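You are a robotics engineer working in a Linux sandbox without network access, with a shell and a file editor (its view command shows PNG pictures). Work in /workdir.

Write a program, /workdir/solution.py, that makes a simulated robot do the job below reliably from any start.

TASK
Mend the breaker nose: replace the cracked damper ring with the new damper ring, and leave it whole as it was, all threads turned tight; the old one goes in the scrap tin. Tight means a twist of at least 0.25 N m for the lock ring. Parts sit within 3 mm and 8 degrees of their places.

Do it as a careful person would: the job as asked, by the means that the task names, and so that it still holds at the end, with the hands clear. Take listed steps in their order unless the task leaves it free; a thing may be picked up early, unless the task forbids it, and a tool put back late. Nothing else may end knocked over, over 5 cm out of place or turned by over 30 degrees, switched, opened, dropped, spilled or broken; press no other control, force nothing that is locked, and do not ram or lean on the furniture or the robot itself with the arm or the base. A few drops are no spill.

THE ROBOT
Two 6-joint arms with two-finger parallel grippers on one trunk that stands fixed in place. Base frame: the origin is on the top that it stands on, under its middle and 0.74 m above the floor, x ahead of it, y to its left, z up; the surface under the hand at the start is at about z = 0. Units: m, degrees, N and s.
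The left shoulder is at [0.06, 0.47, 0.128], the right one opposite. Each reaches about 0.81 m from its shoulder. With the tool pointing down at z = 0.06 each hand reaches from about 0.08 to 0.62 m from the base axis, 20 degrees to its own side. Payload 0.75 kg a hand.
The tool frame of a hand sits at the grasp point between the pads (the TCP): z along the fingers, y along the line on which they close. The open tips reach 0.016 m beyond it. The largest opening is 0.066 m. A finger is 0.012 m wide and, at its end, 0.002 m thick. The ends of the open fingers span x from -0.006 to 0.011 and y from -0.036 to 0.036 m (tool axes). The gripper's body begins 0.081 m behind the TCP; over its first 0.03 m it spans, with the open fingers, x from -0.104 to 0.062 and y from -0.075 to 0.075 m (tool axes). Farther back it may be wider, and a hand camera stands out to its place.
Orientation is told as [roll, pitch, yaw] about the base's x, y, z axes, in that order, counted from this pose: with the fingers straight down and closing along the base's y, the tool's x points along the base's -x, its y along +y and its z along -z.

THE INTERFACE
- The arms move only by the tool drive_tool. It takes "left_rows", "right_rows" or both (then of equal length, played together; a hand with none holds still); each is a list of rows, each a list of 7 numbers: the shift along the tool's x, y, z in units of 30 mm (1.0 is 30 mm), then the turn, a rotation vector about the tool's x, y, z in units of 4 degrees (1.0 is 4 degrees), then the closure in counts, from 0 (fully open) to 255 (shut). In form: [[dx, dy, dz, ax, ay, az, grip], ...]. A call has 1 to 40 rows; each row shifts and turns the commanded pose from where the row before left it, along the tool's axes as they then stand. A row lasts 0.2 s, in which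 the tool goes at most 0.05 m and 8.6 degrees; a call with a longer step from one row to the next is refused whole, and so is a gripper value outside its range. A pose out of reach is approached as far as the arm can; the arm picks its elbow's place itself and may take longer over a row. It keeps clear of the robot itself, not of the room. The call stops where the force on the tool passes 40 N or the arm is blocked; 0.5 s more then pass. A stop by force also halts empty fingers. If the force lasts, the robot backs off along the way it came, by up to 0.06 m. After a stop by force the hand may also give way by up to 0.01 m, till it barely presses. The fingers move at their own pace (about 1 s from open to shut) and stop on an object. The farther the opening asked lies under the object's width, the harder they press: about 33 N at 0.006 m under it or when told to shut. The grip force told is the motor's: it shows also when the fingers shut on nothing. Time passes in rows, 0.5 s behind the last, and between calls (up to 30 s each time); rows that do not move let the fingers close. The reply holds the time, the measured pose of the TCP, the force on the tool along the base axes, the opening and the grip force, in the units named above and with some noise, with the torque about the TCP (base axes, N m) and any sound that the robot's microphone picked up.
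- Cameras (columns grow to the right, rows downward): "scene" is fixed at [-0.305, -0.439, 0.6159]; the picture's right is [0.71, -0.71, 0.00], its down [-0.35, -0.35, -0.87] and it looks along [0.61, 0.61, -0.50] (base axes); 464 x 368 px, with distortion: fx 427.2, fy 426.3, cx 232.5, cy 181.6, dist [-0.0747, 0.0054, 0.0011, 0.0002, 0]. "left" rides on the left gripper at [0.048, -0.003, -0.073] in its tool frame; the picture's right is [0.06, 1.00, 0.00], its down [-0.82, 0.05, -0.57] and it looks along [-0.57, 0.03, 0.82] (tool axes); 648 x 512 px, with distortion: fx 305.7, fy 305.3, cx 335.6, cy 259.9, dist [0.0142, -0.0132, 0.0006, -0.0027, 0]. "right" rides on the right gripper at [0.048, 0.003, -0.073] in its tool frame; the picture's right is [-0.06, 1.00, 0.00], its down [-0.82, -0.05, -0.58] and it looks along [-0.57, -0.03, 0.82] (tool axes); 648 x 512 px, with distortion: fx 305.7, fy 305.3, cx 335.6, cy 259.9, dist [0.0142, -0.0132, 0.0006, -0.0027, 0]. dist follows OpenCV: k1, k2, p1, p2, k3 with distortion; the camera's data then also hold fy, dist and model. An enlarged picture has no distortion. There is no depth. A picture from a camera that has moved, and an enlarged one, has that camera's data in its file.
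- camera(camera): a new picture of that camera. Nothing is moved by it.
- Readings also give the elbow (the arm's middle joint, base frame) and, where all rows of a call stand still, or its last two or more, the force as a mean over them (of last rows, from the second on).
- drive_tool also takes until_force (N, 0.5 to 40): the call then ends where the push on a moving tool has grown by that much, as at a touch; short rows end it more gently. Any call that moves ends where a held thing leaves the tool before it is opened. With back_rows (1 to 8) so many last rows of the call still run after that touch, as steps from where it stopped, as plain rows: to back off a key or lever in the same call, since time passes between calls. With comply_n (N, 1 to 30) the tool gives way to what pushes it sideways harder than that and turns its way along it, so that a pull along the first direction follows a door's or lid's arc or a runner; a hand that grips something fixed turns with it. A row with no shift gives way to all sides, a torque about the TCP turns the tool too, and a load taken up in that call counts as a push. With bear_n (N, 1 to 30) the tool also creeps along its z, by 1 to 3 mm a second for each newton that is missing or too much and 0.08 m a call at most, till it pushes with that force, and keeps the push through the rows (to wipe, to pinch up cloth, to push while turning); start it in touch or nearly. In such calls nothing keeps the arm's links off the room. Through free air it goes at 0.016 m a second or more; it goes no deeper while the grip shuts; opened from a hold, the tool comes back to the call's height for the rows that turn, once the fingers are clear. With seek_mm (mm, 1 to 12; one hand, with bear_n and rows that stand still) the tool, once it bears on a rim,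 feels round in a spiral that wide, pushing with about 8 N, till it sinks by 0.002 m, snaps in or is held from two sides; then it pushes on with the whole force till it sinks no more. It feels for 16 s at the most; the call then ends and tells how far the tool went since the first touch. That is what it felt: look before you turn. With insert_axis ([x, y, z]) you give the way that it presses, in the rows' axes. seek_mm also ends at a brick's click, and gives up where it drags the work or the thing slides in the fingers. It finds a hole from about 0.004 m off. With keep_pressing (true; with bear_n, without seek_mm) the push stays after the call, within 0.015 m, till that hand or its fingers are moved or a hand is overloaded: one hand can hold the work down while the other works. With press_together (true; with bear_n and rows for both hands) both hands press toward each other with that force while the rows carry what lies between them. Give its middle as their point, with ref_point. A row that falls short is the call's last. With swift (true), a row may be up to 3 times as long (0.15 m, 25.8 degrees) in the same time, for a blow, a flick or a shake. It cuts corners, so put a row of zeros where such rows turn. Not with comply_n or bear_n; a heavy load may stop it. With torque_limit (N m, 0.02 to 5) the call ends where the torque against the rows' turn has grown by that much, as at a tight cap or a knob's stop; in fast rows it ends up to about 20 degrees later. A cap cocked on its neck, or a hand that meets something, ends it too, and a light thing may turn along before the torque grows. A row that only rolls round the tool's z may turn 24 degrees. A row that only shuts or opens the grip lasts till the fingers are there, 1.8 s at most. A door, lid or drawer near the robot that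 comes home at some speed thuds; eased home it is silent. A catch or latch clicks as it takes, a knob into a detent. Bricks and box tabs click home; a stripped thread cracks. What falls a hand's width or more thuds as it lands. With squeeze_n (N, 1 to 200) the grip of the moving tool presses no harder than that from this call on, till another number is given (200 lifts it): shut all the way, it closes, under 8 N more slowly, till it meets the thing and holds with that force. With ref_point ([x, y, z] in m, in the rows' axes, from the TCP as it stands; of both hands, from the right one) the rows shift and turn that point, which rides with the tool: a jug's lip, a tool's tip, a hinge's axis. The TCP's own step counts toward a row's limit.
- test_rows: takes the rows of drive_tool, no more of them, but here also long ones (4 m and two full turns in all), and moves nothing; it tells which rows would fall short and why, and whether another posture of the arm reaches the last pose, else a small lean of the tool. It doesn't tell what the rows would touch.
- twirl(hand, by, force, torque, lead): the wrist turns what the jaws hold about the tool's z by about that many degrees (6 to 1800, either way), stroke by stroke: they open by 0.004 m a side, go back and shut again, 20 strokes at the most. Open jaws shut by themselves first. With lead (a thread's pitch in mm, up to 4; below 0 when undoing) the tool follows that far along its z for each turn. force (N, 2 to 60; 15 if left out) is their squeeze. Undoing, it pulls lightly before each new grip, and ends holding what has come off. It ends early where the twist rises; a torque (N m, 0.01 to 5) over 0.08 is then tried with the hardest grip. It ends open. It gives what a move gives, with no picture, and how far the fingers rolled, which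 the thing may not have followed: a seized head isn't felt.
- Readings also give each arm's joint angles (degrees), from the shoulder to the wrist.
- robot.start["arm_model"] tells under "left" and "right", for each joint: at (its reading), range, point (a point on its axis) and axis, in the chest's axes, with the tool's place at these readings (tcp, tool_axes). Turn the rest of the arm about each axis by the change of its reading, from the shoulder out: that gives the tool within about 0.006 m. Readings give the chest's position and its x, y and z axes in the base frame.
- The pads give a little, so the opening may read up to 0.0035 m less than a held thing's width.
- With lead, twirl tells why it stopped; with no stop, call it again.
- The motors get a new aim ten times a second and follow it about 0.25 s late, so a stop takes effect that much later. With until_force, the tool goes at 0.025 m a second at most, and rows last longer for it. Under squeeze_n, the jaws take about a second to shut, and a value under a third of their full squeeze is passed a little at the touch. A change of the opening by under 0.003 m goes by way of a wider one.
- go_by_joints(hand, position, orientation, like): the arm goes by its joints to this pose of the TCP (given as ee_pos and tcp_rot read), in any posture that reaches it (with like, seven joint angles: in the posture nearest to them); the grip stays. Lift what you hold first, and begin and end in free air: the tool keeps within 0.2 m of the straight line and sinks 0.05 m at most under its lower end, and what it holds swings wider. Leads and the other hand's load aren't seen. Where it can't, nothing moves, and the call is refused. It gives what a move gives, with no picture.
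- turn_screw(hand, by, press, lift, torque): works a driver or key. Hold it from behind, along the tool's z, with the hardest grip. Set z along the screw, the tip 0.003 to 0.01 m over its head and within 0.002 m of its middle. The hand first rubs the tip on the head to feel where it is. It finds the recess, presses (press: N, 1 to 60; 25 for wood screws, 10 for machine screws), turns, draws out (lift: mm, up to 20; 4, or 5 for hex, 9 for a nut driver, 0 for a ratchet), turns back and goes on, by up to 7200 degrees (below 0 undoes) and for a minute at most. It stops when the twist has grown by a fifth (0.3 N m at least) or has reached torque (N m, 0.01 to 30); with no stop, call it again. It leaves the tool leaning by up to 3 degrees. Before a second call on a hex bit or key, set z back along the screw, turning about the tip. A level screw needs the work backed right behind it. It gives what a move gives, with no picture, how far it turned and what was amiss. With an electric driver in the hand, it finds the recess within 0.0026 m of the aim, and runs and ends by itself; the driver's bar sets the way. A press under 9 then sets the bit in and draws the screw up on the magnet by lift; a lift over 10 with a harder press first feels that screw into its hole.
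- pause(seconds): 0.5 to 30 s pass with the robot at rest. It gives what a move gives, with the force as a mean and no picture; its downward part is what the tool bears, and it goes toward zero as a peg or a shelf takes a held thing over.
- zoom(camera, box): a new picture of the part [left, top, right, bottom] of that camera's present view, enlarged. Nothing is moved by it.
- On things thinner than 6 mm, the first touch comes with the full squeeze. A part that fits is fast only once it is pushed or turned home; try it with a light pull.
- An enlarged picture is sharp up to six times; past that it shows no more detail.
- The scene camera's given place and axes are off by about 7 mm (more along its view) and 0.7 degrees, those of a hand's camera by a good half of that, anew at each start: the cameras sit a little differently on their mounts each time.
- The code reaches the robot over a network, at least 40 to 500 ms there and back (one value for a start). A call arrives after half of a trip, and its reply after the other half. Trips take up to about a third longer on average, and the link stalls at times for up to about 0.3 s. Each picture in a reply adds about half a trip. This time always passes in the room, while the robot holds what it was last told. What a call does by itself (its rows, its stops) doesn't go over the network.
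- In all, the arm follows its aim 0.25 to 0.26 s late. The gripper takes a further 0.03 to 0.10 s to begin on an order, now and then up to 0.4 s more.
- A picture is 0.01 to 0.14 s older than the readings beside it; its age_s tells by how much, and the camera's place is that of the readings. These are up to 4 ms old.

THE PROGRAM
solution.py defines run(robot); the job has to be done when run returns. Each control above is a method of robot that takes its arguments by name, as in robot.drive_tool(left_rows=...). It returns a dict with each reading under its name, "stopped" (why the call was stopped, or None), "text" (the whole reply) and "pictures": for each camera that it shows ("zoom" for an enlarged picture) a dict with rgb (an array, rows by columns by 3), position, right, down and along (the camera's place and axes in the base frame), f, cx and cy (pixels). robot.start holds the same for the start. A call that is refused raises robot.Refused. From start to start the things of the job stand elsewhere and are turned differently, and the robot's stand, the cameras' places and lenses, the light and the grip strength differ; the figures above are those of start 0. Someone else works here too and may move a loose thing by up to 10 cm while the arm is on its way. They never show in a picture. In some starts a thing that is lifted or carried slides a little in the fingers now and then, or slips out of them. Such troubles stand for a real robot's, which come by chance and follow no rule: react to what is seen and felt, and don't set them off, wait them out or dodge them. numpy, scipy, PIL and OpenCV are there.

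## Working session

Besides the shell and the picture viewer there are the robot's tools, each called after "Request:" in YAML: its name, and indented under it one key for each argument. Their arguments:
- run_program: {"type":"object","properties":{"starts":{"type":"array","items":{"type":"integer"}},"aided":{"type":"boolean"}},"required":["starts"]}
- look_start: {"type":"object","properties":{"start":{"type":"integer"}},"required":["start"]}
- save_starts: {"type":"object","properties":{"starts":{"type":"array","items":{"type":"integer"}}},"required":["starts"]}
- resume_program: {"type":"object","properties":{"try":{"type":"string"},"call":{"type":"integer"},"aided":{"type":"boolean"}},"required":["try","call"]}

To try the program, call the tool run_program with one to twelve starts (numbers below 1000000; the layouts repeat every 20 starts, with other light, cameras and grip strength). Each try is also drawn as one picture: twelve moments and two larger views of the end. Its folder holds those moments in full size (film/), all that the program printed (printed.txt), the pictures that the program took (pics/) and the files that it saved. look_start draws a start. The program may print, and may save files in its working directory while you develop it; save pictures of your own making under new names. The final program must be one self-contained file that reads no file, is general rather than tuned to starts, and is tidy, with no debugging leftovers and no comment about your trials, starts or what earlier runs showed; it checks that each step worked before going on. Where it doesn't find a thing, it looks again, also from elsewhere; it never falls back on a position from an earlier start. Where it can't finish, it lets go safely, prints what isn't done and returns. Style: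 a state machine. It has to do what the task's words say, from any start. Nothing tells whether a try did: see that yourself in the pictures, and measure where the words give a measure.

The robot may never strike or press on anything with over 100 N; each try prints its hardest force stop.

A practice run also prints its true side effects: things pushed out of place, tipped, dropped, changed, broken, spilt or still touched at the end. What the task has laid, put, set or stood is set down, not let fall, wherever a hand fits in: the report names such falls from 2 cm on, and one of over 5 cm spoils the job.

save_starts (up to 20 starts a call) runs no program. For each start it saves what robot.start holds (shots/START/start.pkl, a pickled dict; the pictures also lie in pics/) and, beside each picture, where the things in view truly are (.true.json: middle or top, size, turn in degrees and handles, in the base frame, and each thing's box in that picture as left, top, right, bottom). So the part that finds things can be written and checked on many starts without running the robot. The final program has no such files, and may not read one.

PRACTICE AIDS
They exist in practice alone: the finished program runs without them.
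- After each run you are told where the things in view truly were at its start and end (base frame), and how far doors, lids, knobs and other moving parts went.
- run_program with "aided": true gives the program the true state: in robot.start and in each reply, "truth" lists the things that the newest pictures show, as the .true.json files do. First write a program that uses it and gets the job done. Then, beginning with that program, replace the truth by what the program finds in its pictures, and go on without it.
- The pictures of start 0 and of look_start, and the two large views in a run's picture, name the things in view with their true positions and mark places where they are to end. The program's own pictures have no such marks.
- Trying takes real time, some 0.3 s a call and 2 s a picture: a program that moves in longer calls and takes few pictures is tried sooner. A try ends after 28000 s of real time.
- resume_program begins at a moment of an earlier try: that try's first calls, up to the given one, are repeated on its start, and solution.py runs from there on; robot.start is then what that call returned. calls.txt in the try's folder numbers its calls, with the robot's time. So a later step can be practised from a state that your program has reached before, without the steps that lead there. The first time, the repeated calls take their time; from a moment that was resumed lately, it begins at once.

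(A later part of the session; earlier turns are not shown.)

View /workdir/v/a.png

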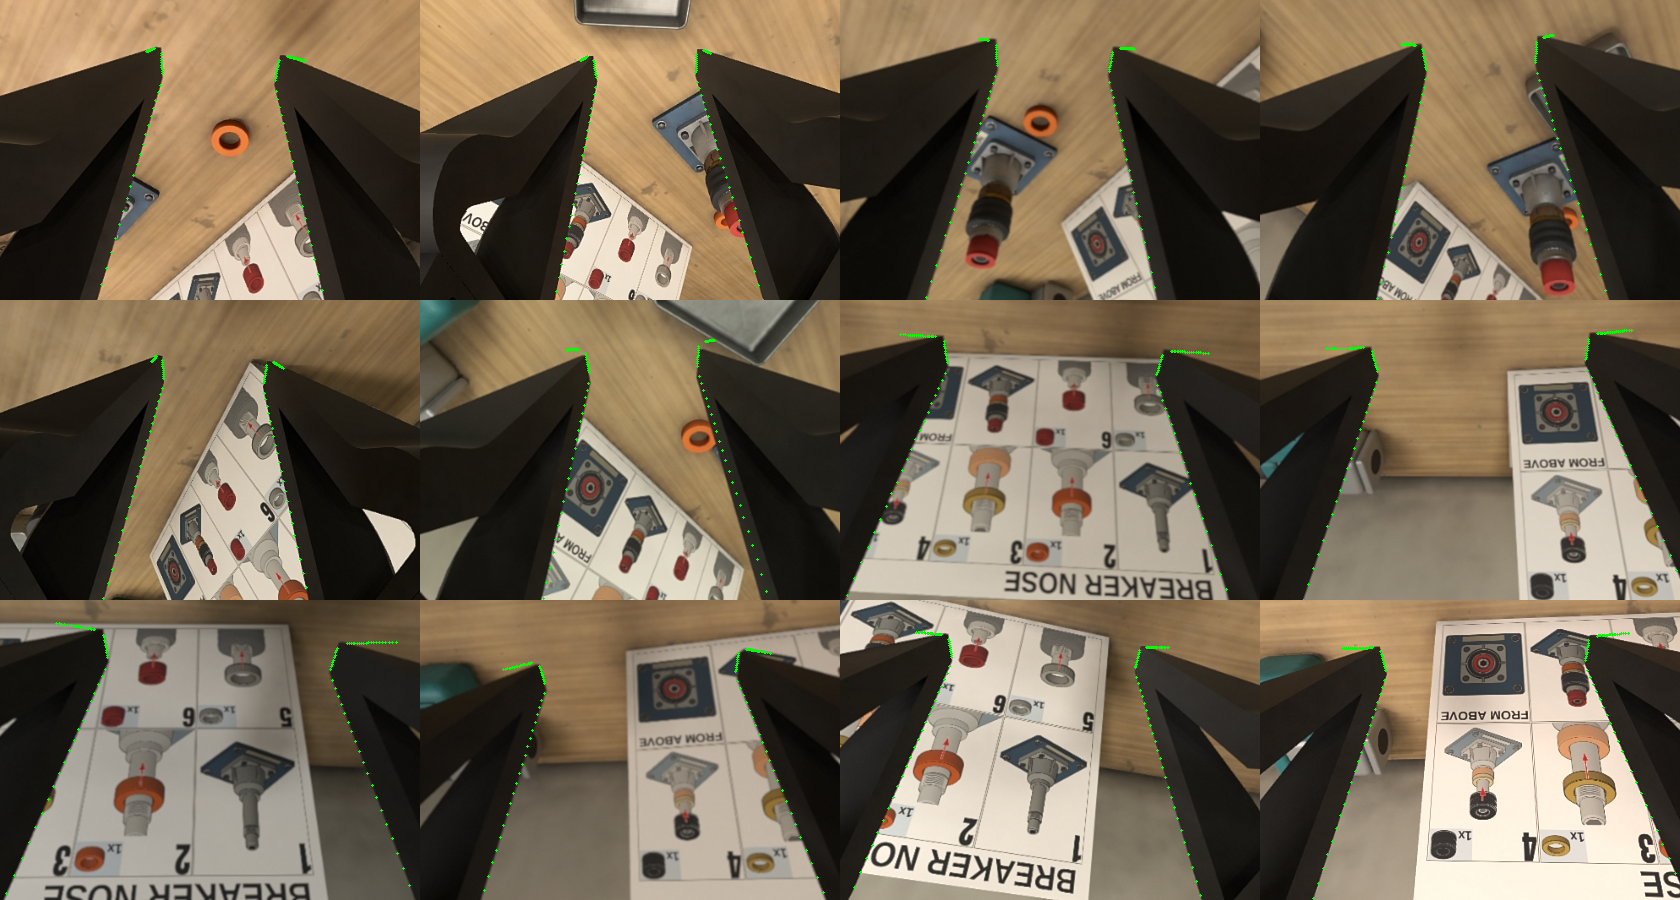

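```bash
cd /workdir; python3 dev/a6.py "[8.4,-1.4,0,-25.4,17,10,1,6.6,16]" | tail -16
```

```text
[  8.12  -1.74  -0.06 -25.92  14.32  15.51   2.     6.75  16.12] 0.9685587761674718
[  8.12  -1.74  -0.06 -25.92  14.32  15.5    1.99   6.75  16.11] 0.9679549114331721
8left [-1.44 -2.19  5.83] [-0.06  0.28 -0.24] 0.9574074074074074
8right [-2.81  1.28 -7.13] [-0.01 -0.17  0.21] 0.9888888888888889
0left [1.51 0.07 3.87] [-0.26 -0.12 -0.18] 0.9314814814814815
0right [-1.64  2.96  3.2 ] [-0.07 -0.38  0.39] 0.9611111111111111
14left [ 1.61 -0.72 -5.99] [0.13 0.16 0.27] 0.9814814814814815
14right [-1.41 -0.66  0.01] [ 0.34 -0.53 -0.46] 0.9833333333333333
s0left [1.52 0.15 3.8 ] [-0.23 -0.12 -0.16] 0.9722222222222222
s0right [-1.76  3.01  3.12] [-0.04 -0.31  0.37] 1.0
s6left [ 7.79 -6.18  7.7 ] [0.31 0.39 0.24] 0.9166666666666666
s6right [-1.59  7.78  0.77] [ 0.16 -0.45  0.29] 0.9907407407407407
s8left [-1.45 -2.18  5.89] [-0.06  0.27 -0.24] 0.9722222222222222
s8right [-2.82  1.24 -6.75] [-0.   -0.15  0.2 ] 0.9629629629629629
[ 0.    0.4  -1.11 -0.06 -0.    0.03] [3.67 2.68 4.72 0.26 0.17 0.28] 0.9074074074074074
[((512, 648, 3), np.float64(305.7), np.float64(335.6), np.float64(259.9))]
```

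View /workdir/v/a.png

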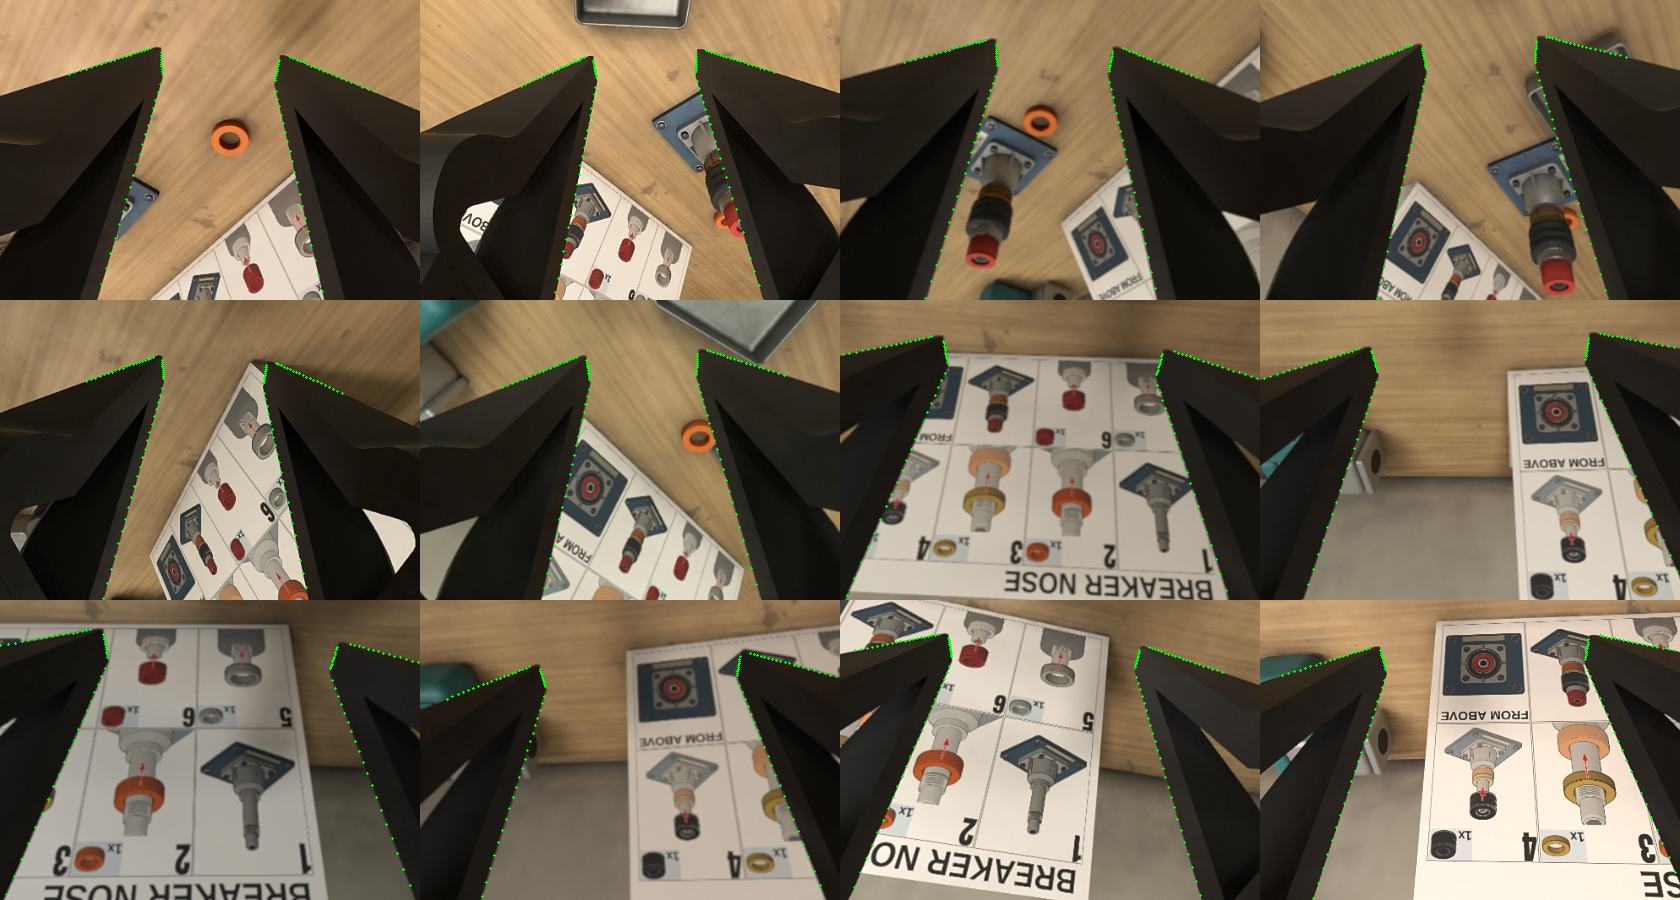

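```bash
cd /workdir && ls -la . dev runs v | head -120 && cat dev/kin0.py dev/rec.py dev/vis0.py
```

```text
.:
total 36
drwxr-xr-x  8 agent agent 4096 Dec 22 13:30 .
drwxr-xr-x 22 root  root  4096 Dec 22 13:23 ..
drwxr-xr-x  3 agent agent 4096 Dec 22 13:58 dev
drwxr-xr-x  2 agent agent 4096 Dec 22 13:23 pics
drwxr-xr-x 12 agent agent 4096 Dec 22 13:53 runs
drwxr-xr-x 22 agent agent 4096 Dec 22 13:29 shots
-rw-r--r--  1 agent agent  805 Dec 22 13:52 solution.py
drwxr-xr-x  3 agent agent 4096 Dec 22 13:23 start0
drwxr-xr-x  2 agent agent 4096 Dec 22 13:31 v

dev:
total 1600
drwxr-xr-x 3 agent agent    4096 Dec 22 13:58 .
drwxr-xr-x 8 agent agent    4096 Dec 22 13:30 ..
-rw-r--r-- 1 agent agent 1576208 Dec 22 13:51 S.pkl
drwxr-xr-x 2 agent agent    4096 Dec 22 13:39 __pycache__
-rw-r--r-- 1 agent agent    1403 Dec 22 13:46 a1.py
-rw-r--r-- 1 agent agent    2373 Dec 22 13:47 a2.py
-rw-r--r-- 1 agent agent    3657 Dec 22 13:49 a3.py
-rw-r--r-- 1 agent agent    2255 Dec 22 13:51 a4.py
-rw-r--r-- 1 agent agent    1108 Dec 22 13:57 a5.py
-rw-r--r-- 1 agent agent    3834 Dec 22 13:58 a6.py
-rw-r--r-- 1 agent agent    2077 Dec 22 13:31 kin0.py
-rw-r--r-- 1 agent agent     692 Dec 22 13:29 mont.py
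-rw-r--r-- 1 agent agent     658 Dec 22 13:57 plot.py
-rw-r--r-- 1 agent agent    1699 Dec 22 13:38 rec.py
-rw-r--r-- 1 agent agent    4559 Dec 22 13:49 vis0.py

runs:
total 48
drwxr-xr-x 12 agent agent 4096 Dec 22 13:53 .
drwxr-xr-x  8 agent agent 4096 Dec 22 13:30 ..
drwxr-xr-x  4 agent agent 4096 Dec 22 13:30 002_start10
drwxr-xr-x  4 agent agent 4096 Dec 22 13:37 003_start0
drwxr-xr-x  4 agent agent 4096 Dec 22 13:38 003_start8
drwxr-xr-x  4 agent agent 4096 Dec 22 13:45 004_start0
drwxr-xr-x  4 agent agent 4096 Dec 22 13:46 004_start14
drwxr-xr-x  4 agent agent 4096 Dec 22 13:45 004_start6
drwxr-xr-x  4 agent agent 4096 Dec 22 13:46 004_start8
drwxr-xr-x  4 agent agent 4096 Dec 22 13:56 005_start0
drwxr-xr-x  4 agent agent 4096 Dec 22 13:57 005_start14
drwxr-xr-x  4 agent agent 4096 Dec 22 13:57 005_start8

v:
total 13356
drwxr-xr-x 2 agent agent    4096 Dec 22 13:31 .
drwxr-xr-x 8 agent agent    4096 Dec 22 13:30 ..
-rw-r--r-- 1 agent agent 2042802 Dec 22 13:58 a.png
-rw-r--r-- 1 agent agent 3197746 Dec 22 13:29 lefts.png
-rw-r--r-- 1 agent agent 3100889 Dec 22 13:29 rights.png
-rw-r--r-- 1 agent agent 5316983 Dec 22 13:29 scenes.png
import numpy as np
from scipy.spatial.transform import Rotation as Rot
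DOWN=np.diag([-1.,1,-1])
def rv(v): return Rot.from_rotvec(v).as_matrix()
def lg(R): return Rot.from_matrix(R).as_rotvec()
def rpy(a): return Rot.from_euler('xyz',a,degrees=True).as_matrix()@DOWN
J6=[0,1,3,4,5,6]
class Chain:
    def __init__(s,start,side):
        m=start['arm_model'][side]; c=np.array([0,0,0.128])
        s.q0=np.radians(m['at'])[J6]; s.pt=np.array(m['point'])[J6]+c; a=np.array(m['axis'])[J6]; s.ax=a/np.linalg.norm(a,axis=1)[:,None]
        s.p0=np.array(m['tcp'])+c; s.R0=Rot.from_matrix(np.array(m['tool_axes']).T).as_matrix()
    def fk(s,q):
        R=np.eye(3);t=np.zeros(3);A=[];P=[]
        for i in range(6):
            A.append(R@s.ax[i]);P.append(R@s.pt[i]+t)
            Ri=rv(s.ax[i]*(q[i]-s.q0[i])); t=t+R@(s.pt[i]-Ri@s.pt[i]); R=R@Ri
        p=R@s.p0+t;A=np.array(A)
        return p,R@s.R0,np.vstack([np.cross(A,p-np.array(P)).T,A.T])
    def ik(s,p,R,q):
        q=np.array(q)
        for _ in range(30):
            p1,R1,J=s.fk(q); e=np.r_[p-p1,lg(R@R1.T)]
            d=np.linalg.solve(J.T@J+1e-6*np.eye(6),J.T@e); q=q+d*min(1,0.4/max(1e-9,abs(d).max()))
            if abs(d).max()<1e-7:break
        return q
class Arm:
    def __init__(s,robot,side):
        s.robot=robot;s.side=side;s.ch=Chain(robot.start,side);s.read(robot.start);s.cp=s.p.copy();s.cR=s.R.copy();s.grip=0
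    def read(s,r):
        s.r=r;s.p=np.array(r[s.side+'_ee_pos']);s.R=rpy(r[s.side+'_tcp_rot']);s.q=np.radians(r[s.side+'_joint angles'])[J6]
    def go(s,p,R,n=None,hold=0,**kw):
        p=np.array(p);d=p-s.cp;w=lg(s.cR.T@R)
        n=n or int(max(1,np.ceil(np.linalg.norm(d)/0.025),np.ceil(np.degrees(np.linalg.norm(w))/7)))
        rows=[];Rc=s.cR
        for i in range(n):
            rows.append([*(Rc.T@d/n/0.03),*(np.degrees(w)/n/4),s.grip]);Rc=Rc@rv(w/n)
        rows+=[[0]*6+[s.grip]]*hold
        r=s.robot.drive_tool(**{s.side+'_rows':[[float(x) for x in r] for r in rows]},**kw);s.cp=p;s.cR=R;s.read(r)
        if r['stopped']:print('STOP',r['stopped'])
        return r
"""Development only: records every call and reply."""
import pickle, time, numpy as np
class Rec:
    def __init__(s, robot):
        s._r=robot; s.start=robot.start; s.Refused=robot.Refused; s.n=0
        s._f=open('log.pkl','wb'); s._put('start',{},robot.start,0)
    def _put(s,name,kw,r,dt):
        d=dict(r); d['pictures']={c:{k:v for k,v in p.items() if k!='rgb'} for c,p in r.get('pictures',{}).items()}
        pickle.dump((s.n,name,kw,d,dt),s._f); s._f.flush(); s.last=r
    def __getattr__(s,name):
        f=getattr(s._r,name)
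        def g(**kw):
            t=time.time(); s.n+=1
            try: r=f(**kw)
            except s.Refused as e:
                s._put(name,kw,{'refused':str(e),'text':'REFUSED '+str(e)},time.time()-t); raise
            s._put(name,kw,r,time.time()-t); return r
        return g
def load(run):
    import glob,os
    if not os.path.isdir(str(run)): run=glob.glob(f'/workdir/runs/{int(run):03d}_*')[0]
    out=[]
    with open(run+'/log.pkl','rb') as f:
        while True:
            try: out.append(pickle.load(f))
            except EOFError: break
    fs=sorted((f for f in glob.glob(run+'/pics/*.png') if not os.path.basename(f).startswith('000_')),key=lambda f:int(os.path.basename(f).split('_')[0]))
    es=[p for e in out[1:] for p in e[3]['pictures'].values()]
    for p,f in zip(es,fs[len(fs)-len(es):] if len(fs)>len(es)+1 else fs): p['file']=f
    for c,p in out[0][3]['pictures'].items(): p['file']=f'{run}/pics/000_{c}.png'
    return run,out
def pic(run,entry,cam=None):
    import cv2
    n,name,kw,r,dt=entry
    cam=cam or list(r['pictures'])[0]
    p=dict(r['pictures'][cam]); p['rgb']=cv2.imread(p['file'])[:,:,::-1].copy(); return p
import numpy as np, cv2
from kin0 import rv,lg,Rot
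def T4(R,t):
    T=np.eye(4);T[:3,:3]=R;T[:3,3]=t;return T
class View:
    def __init__(s,p):
        s.rgb=p['rgb'];s.img=cv2.GaussianBlur(p['rgb'].astype('f4'),(0,0),0.8)
        s.f=np.array([p['f'],p.get('fy',p['f'])]);s.c=np.array([p['cx'],p['cy']]);s.dist=p.get('dist',np.zeros(5))
        s.T=T4(Rot.from_matrix(np.array([p['right'],p['down'],p['along']]).T).as_matrix(),p['position'])
    def px(s,P,T):
        c=(P-T[:3,3])@T[:3,:3];z=np.maximum(c[...,2],1e-3);x=c[...,0]/z;y=c[...,1]/z
        k1,k2,p1,p2,k3=s.dist;r=np.minimum(x*x+y*y,3);g=1+r*(k1+r*(k2+r*k3))
        return np.stack([x*g+2*p1*x*y+p2*(r+2*x*x),y*g+p1*(r+2*y*y)+2*p2*x*y],-1)*s.f+s.c
def line(a,b,n):
    a=np.array(a,float);b=np.array(b,float);t=np.linspace(0,1,n)[:,None];return a+(b-a)*t,np.tile((b-a)/np.linalg.norm(b-a),(n,1))
def poly(xy,z,trim,step):
    o=[]
    for a,b in zip(xy,np.roll(xy,-1,0)):
        a=np.r_[a,z];b=np.r_[b,z];u=(b-a)/np.linalg.norm(b-a);o.append((a+u*trim,b-u*trim))
    o=[line(a,b,n) for (a,b),n in zip(o,step)]
    return np.vstack([a for a,b in o]),np.vstack([b for a,b in o])
def rect(x0,x1,y,z,trim,ns): return poly(np.array([(x0,-y),(x1,-y),(x1,y),(x0,y)]),z,trim,ns*2)
def circ(r,z,n,x=0,y=0):
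    a=np.arange(n)*2*np.pi/n;return np.c_[x+r*np.cos(a),y+r*np.sin(a),0*a+z],np.c_[-np.sin(a),np.cos(a),0*a]
def hidden(P,eye,cyls):
    h=np.zeros(len(P),bool);d=eye-P
    for r,z0,z1 in cyls:
        t0=np.clip((z0-P[:,2])/d[:,2],0,1);t1=np.clip((z1-P[:,2])/d[:,2],0,1)
        t=np.clip(-(P[:,:2]*d[:,:2]).sum(1)/(d[:,:2]**2).sum(1),t0,t1)
        h|=(z1>P[:,2]+5e-4)&(np.linalg.norm(P[:,:2]+t[:,None]*d[:,:2],axis=1)<r)
    return h
def search(v,T,P,D,W,reach):
    uv=v.px(P,T);t=v.px(P+D*1e-4,T)-uv;t/=np.linalg.norm(t,axis=1)[:,None]+1e-12;n=np.c_[-t[:,1],t[:,0]]
    s=np.arange(-reach-2,reach+2.01,0.5)
    prof=0
    for k in(-1.2,0,1.2):
        m=((uv+k*t)[:,None]+s[None,:,None]*n[:,None]).astype('f4');prof=prof+cv2.remap(v.img,m[...,0],m[...,1],cv2.INTER_CUBIC,borderMode=cv2.BORDER_REPLICATE)/3
    g=prof[:,2:]-prof[:,:-2];s=s[1:-1];mag=np.linalg.norm(g,axis=2)
    lp=np.log(prof+10);gl=lp[:,2:]-lp[:,:-2]
    sg=np.einsum('nkc,nc->nk',gl,W);has=np.abs(W).sum(1)>0
    resp=np.where(has[:,None],np.sqrt(np.maximum(sg,0)*100*mag),mag)
    peak=(mag[:,1:-1]>=mag[:,:-2])&(mag[:,1:-1]>mag[:,2:])
    sc=resp[:,1:-1]*peak*np.exp(-0.5*(s[1:-1]/reach)**2);k=sc.argmax(1)+1;i=np.arange(len(P))
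    a,b,c=mag[i,k-1],mag[i,k],mag[i,k+1];off=s[k]+0.25*(a-c)/np.minimum(a-2*b+c,-1e-6)
    h,w=v.img.shape[:2];tg=uv+np.clip(off,-reach-2,reach+2)[:,None]*n
    ok=(sc.max(1)>2.5)&(tg[:,0]>3)&(tg[:,1]>3)&(tg[:,0]<w-4)&(tg[:,1]<h-4)
    return tg,n,ok*np.minimum(1,sc.max(1)/12)
def bump(T,x,piv):
    R=rv(x[3:6]);return T4(R@T[:3,:3],piv+R@(T[:3,3]-piv)+x[:3])
def fit(v,T,P,D,W,cyls,reaches=(14,10,6,4,2.5,2)):
    piv=np.array([0,0,.1]);T0=T;x=np.zeros(6);pr=np.r_[[1/.02]*3,[1/.08]*3]
    for reach in reaches:
        vis=~hidden(P,T[:3,3],cyls)&(T[2,3]>P[:,2]+.02)
        tg,n,w=search(v,T,P,D,W,reach);w=w*vis
        f=lambda x:((v.px(P,bump(T0,x,piv))-tg)*n).sum(1)
        for it in range(4):
            r=f(x);J=np.array([(f(x+e*1e-6)-r)/1e-6 for e in np.eye(6)]).T
            sg=reach/(2+it);ww=w/(1+(r/sg)**2)**2/sg**2
            x=x-np.linalg.solve(J.T@(J*ww[:,None])+np.diag(pr**2),J.T@(r*ww)+pr**2*x)
        T=bump(T0,x,piv)
    return T,tg,n,w,f(x)
def shift(v,T,P,D,W,cyls,span):
    vis=~hidden(P,T[:3,3],cyls)&(P[:,2]<.02);P,D,W=P[vis],D[vis],W[vis]
    k=max(1,int(round(v.f[0]/150)));b=cv2.GaussianBlur(np.log(v.img[...,0]+10)-np.log(v.img[...,2]+10),(0,0),k*.8)
    gy,gx=np.gradient(b);best=(-1,);sp=int(span*v.f[0]/k);d=np.mgrid[-sp:sp+1,-sp:sp+1].reshape(2,-1).T*k;h,w=b.shape
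    gx[[0,-1]]=0;gx[:,[0,-1]]=0;gy[[0,-1]]=0;gy[:,[0,-1]]=0
    for a in np.radians([-6,-3,0,3,6]):
        Ta=bump(T,[0,0,0,0,0,a],np.zeros(3));uv=v.px(P,Ta);t=v.px(P+D*1e-4,Ta)-uv;t/=np.linalg.norm(t,axis=1)[:,None];n=np.c_[-t[:,1],t[:,0]]*np.sign(W[:,:1])
        m=np.round(uv).astype(int)[None,::2]+d[:,None];X=np.clip(m[...,0],0,w-1);Y=np.clip(m[...,1],0,h-1)
        sc=np.clip((gx[Y,X]*n[::2,0]+gy[Y,X]*n[::2,1])*k,-.2,.2).mean(1);i=sc.argmax()
        if sc[i]>best[0]:best=(sc[i],Ta,d[i])
    _,Ta,d=best;c=np.array([0,0,.008]);u0=v.px(c,Ta);J=np.array([(v.px(c+e*1e-4,Ta)-u0)/1e-4 for e in np.eye(3)[:2]]).T;m=np.r_[np.linalg.solve(J,d),0]
    e=Ta[:3,3];a=(c+m-e)/np.linalg.norm(c+m-e);b=(c-e)/np.linalg.norm(c-e)
    return bump(Ta,np.r_[-m*.35,np.cross(a,b)*.65],e)
```

```bash
cd /workdir && cat dev/a3.py dev/a6.py solution.py dev/mont.py
```

```text
import sys; sys.path.insert(0,'/workdir/dev')
from rec import *; from kin0 import *; from vis0 import *; from mont import mont
import pickle
np.set_printoptions(precision=2,suppress=True,linewidth=200)
dims=dict(px=56,py=62,pz=8,lx0=-53.5,lx1=-42.3,ly=35,lz=8.2,bx=46,by=52,br=6.8,bz=9,fx=36,fz=16.5,hr=5.8,hz=152.5,cr=17,cz=155,sr=26,sz=121,du=0,dv=0,zu=0,zv=0)
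names=list(dims)
def model(d,T=None):
    P,D,W,ID=model0(d)
    if T is not None: P[(ID==0)&(((T[:3,3]-P)*np.cross(D,[0,0,1])).sum(1)>0),2]=0
    return P,D,W,ID
def model0(d):
    d=dict(zip(names,np.array(d)*1e-3));g=type('o',(),d);B=(-1,0,1)
    parts=[(rect(-g.px,g.px,g.py,g.pz,.006,[30,30]),(1,0,-1)),(rect(g.lx0,g.lx1,g.ly,g.lz,.0015,[5,24]),(-1,-.5,.5)),(rect(-g.fx,g.fx,g.fx,g.fz,.009,[14,14]),B)]
    parts+=[(circ(g.br,g.bz,16,a*g.bx,b*g.by),B) for a in(-1,1) for b in(-1,1)]
    a=np.arange(6)*np.pi/3;parts+=[(poly(g.hr*np.c_[np.cos(a),np.sin(a)],g.hz,.001,[6]*6),(1,1,1)),(circ(g.cr,g.cz,60),(-1,1,0)),(circ(g.sr,g.sz,60),(1,1,1))]
    return np.vstack([p[0][0] for p in parts]),np.vstack([p[0][1] for p in parts]),np.vstack([np.tile(p[1],(len(p[0][0]),1)) for p in parts]).astype(float),np.concatenate([[i]*len(p[0][0]) for i,p in enumerate(parts)])
cyls=[(.030,.017,.058),(.023,.058,.089),(.0272,.089,.121),(.020,.121,.133),(.018,.133,.151)]
d=np.array(list(dims.values()),float)
S=[]
for rn in ['runs/004_start%d'%i for i in(8,0,14,6)]:
    run,L=load(rn);nose=np.array([t for t in L[0][3]['truth'] if t['name']=='dust cap'][0]['centre']);nose[2]=0
    for e in L[1:]:
        if 'right_ee_pos' in e[3]: last=e[3]
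        if e[3]['pictures']:
            v=View(pic(run,e));T=v.T.copy();T[:3,3]-=nose;P,D,W,ID=model(d)
            T1=shift(v,T,P,D,W,cyls,.2);k=ID<2
            for rr in ((14,10,10),(7,5,3)):
                P=model(d,T1)[0];T1=fit(v,T1,P[k],D[k],W[k],cyls,rr)[0]
            far=((T1[:3,3]-P)*np.cross(D,[0,0,1])).sum(1)<0;k=(ID<2)|far&(ID==8);T1=fit(v,T1,P[k],D[k],W[k],cyls,(7,5,3))[0]
            S.append(dict(run=rn,e=e,T0=T,T=T1,side=e[2]['camera'],zoom=e[1]=='zoom',r=last,nose=nose))
for outer in range(4):
    H=np.zeros((len(d),)*2);g=np.zeros(len(d));ims=[]
    for s in S:
        v=View(pic(s['run'],s['e']));c0=v.c.copy();sl=slice(-2,None) if s['zoom'] else slice(-4,-2);v.c=c0+d[sl]
        P,D,W,ID=model(d,s['T']);out=np.cross(D,[0,0,1]);far=((s['T'][:3,3]-P)*out).sum(1)<0
        keep=far|(ID==1)|(ID==7)|(ID==0)
        s['T'],tg,n,w,r=fit(v,s['T'],P[keep],D[keep],W[keep],cyls,(3,2));s['q']=(np.sum(w*(abs(r)<.7))/max(w.sum(),1),w.sum())
        def f(x,dd):
            v.c=c0+dd[sl];return ((v.px(model(dd,s['T'])[0][keep],bump(s['T'],x,np.zeros(3)))-tg)*n).sum(1)
        if s['q'][0]>.6 and s['q'][1]>80 and (s['e'][0]%102<45):
            ww=w/(1+(r/(1.5/(1+outer)))**2)**2;Jx=np.array([(f(e*1e-6,d)-r)/1e-6 for e in np.eye(6)]).T;Jd=np.array([(f(np.zeros(6),d+e*1e-3)-r)/1e-3 for e in np.eye(len(d))]).T
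            Jd=Jd-Jx@np.linalg.solve(Jx.T@(Jx*ww[:,None]),Jx.T@(Jd*ww[:,None]));H+=Jd.T@(Jd*ww[:,None]);g+=Jd.T@(r*ww)
        if outer==3 and s['run'][-1]=='8' and len(ims)<20:
            im=v.rgb[:,:,::-1].copy()
            for u,k,rr in zip(v.px(P[keep],s['T']),w,r):
                if k>0: cv2.circle(im,tuple(np.round(u).astype(int)),1,(0,255,0) if abs(rr)<.7 else (255,0,255),-1)
            ims.append(im[:400,130:530])
    pr=np.array([1e5 if n in('cz','py') else 1 for n in names]);d=d-np.linalg.solve(H+np.diag(pr),g)
    print({a:round(float(b),2) for a,b in zip(names,d)});print(np.percentile([s['q'][0] for s in S],[0,5,25,50,75]))
cv2.imwrite('v/a.png',mont(ims[:20],5));pickle.dump(S,open('dev/S.pkl','wb'))
import sys; sys.path.insert(0,'/workdir/dev')
from rec import *; from kin0 import *; from vis0 import *; from mont import mont
import pickle
np.set_printoptions(precision=2,suppress=True,linewidth=200)
def model(d,w):
    xa,xb,gap,xc,xe,ye,th,yc,zb=np.array(d)*1e-3;o=[]
    for s in(-1,1):
        y=w/2+gap
        for a,b,n,t0,t1 in(((xa,y+th,.016),(xe,y+ye,-.015),20,.05,.9),((xb,y,zb),(xa,y,.016),10,.15,.85),((xc,y+yc,-.05),(xb,y,zb),24,0,.96)):
            a=np.array(a)*[1,s,1];b=np.array(b)*[1,s,1];P,D=line(a+(b-a)*t0,a+(b-a)*t1,n);o.append((P,-D*s))
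    return np.vstack([a for a,b in o]),np.vstack([b for a,b in o])
run,L=load('runs/005_start8');st=L[0][3]
def mount(st,side):
    ch=Chain(st,side);return np.linalg.inv(T4(ch.R0,ch.p0))@View(dict(st['pictures'][side],rgb=np.zeros((2,2,3),'u1'))).T
X=mount(st,'right')@T4(np.eye(3),[-.0033,-.0004,-.0054])
def bp(u,v,y):
    d=X[:3,:3]@[(u/3+74-335.6)/305.7,(v/3+170-259.9)/305.3,1];return (X[:3,3]+d*(y-X[1,3])/d[1])*1e3
print(bp(520,117,-.033),bp(538,190,-.033),bp(312,960,-.033),bp(0,308,-.045),bp(0,308,-.05));print(bp(1112,81,.033),bp(1100,160,.033),bp(1410,910,.033),bp(1500,175,.045))
G=[]
for rn in('8','0','14'):
    run,L=load('runs/005_start'+rn)
    for side in('left','right'):
        g=dict(X=mount(L[0][3],side),v=[],n=rn+side)
        for a,e in zip(L,L[1:]):
            if side in e[3]['pictures'] and a[3][side+'_grip_width']>.01: g['v'].append((View(pic(run,e)),a[3][side+'_grip_width']))
        G.append(g)
for s in range(20):
    st=pickle.load(open(f'shots/{s}/start.pkl','rb'))
    for side in('left','right'): G.append(dict(X=mount(st,side),v=[(View(st['pictures'][side]),st[side+'_grip_width'])],n=f's{s}{side}'))
d=np.array([5,-5,0,-20,20,10,1,0,16.])
if len(sys.argv)>1:d=np.array(eval(sys.argv[1]),float)
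for g in G:
    v,w=g['v'][0];P,D=model(d,w);dark=cv2.GaussianBlur(np.clip(v.img.max(2),45,90),(0,0),3);best=(-1e9,)
    uv=v.px(P,g['X']);t=v.px(P+D*1e-4,g['X'])-uv;t/=np.linalg.norm(t,axis=1)[:,None];n=np.c_[-t[:,1],t[:,0]]
    sh=np.mgrid[-7:8,-7:8,-7:8].reshape(3,-1).T*.002;uv=v.px(P[None]-sh[:,None],g['X'])
    f=lambda m:cv2.remap(dark,m[...,0].astype('f4'),m[...,1].astype('f4'),1,borderMode=1)
    g['x']=np.r_[sh[(f(uv+4*n)-f(uv-4*n)).mean(1).argmax()],0,0,0]
pr=np.r_[[1/.004]*3,[1/.005]*3]
for reach in(16,12,8,5,3,2,2,2):
    H=np.eye(len(d))*.1;gg=np.zeros(len(d));ims=[]
    for g in G:
        T=lambda x:bump(g['X'],x,g['X'][:3,3]);M=[search(v,T(g['x']),*model(d,w),np.ones((108,3)),reach) for v,w in g['v']]
        f=lambda x,dd:np.concatenate([((v.px(model(dd,w)[0],T(x))-m[0])*m[1]).sum(1) for (v,w),m in zip(g['v'],M)]);w=np.concatenate([m[2] for m in M])
        for it in range(3):
            r=f(g['x'],d);sg=reach/3;ww=w/(1+(r/sg)**2)**2/sg**2;Jx=np.array([(f(g['x']+e*1e-6,d)-r)/1e-6 for e in np.eye(6)]).T;A=Jx.T@(Jx*ww[:,None])+np.diag(pr**2)
            g['x']=g['x']-np.linalg.solve(A,Jx.T@(r*ww)+pr**2*g['x'])
        r=f(g['x'],d);Jd=np.array([(f(g['x'],d+e*1e-3)-r)/1e-3 for e in np.eye(len(d))]).T;B=Jx.T@(Jd*ww[:,None]);g['q']=np.mean((abs(r)<.7)*(w>0))
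        H+=Jd.T@(Jd*ww[:,None])-B.T@np.linalg.solve(A,B);gg+=Jd.T@(r*ww)
        v,wd=g['v'][min(2,len(g['v'])-1)];im=v.rgb[:,:,::-1].copy()
        for u in v.px(model(d,wd)[0],T(g['x'])):cv2.circle(im,tuple(np.round(u).astype(int)),1,(0,255,0),-1)
        ims.append(im[150:450,120:540])
    d=d-np.linalg.solve(H,gg);print(d,np.mean([g['q'] for g in G]))
for g in G[:6]+[g for g in G if g['n'][:2] in('s6','s8','s0')]:print(g['n'],g['X'][:3,:3].T@g['x'][:3]*1e3,np.degrees(g['X'][:3,:3].T@g['x'][3:]),g['q'])
x=np.array([g['x'] for g in G])*[1e3,1e3,1e3,57,57,57];print(x.mean(0),x.std(0),min(g['q'] for g in G))
cv2.imwrite('v/a.png',mont(ims[:12],4))
print(sorted({(g['v'][0][0].rgb.shape,g['v'][0][0].f[0],*g['v'][0][0].c) for g in G}))
import sys; sys.path.insert(0,'/workdir/dev')
from rec import Rec
from kin0 import *
def run(robot):
    robot=Rec(robot)
    L=Arm(robot,'left');R=Arm(robot,'right')
    L.go([0.2,0.33,0.25],rpy([0,0,-60]))
    R.go([0.2,-0.25,0.25],rpy([0,0,60]))
    for A in (L,R):
        for g in (0,60,120,180,230,0):
            A.grip=g;A.go(A.cp,A.cR);robot.camera(camera=A.side)
    A=R
    A.go([0.22,-0.01,0.21],rpy([0,0,70]),hold=3)
    q=A.ch.ik(A.cp,A.cR,A.q)
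    for j,st in ((1,0.5),(2,0.3),(4,0.3),(0,0.15),(3,0.3),(5,0.3)):
        for k in [1,2,3,4,3,2,1,0,-1,-2,-3,-4,-2,0,4,-4,0]:
            p,Rm,_=A.ch.fk(q+np.radians(st*k)*np.eye(6)[j])
            A.go(p,Rm,hold=2)
    for i in range(3): A.go(p,Rm,hold=5)
    for i in range(3): robot.pause(seconds=2)
    for i in range(3): A.go(p,Rm,hold=5)
import sys,cv2,numpy as np
def mont(ims,cols,w=None,labels=None):
    h0,w0=ims[0].shape[:2]
    w=w or w0; h=int(h0*w/w0)
    out=np.zeros((h*((len(ims)+cols-1)//cols),w*cols,3),np.uint8)
    for i,im in enumerate(ims):
        t=cv2.resize(im,(w,h),interpolation=cv2.INTER_AREA if w<im.shape[1] else cv2.INTER_CUBIC)
        if labels: cv2.putText(t,str(labels[i]),(4,16),0,0.55,(0,255,255),2)
        out[i//cols*h:i//cols*h+h,i%cols*w:i%cols*w+w]=t
    return out
if __name__=='__main__':
    out,cols,w=sys.argv[1:4]; fs=sys.argv[4:]
    cv2.imwrite(out,mont([cv2.imread(f) for f in fs],int(cols),int(w),['/'.join(f.replace('/pics','').replace('.png','').split('/')[-2:]) for f in fs]))
```

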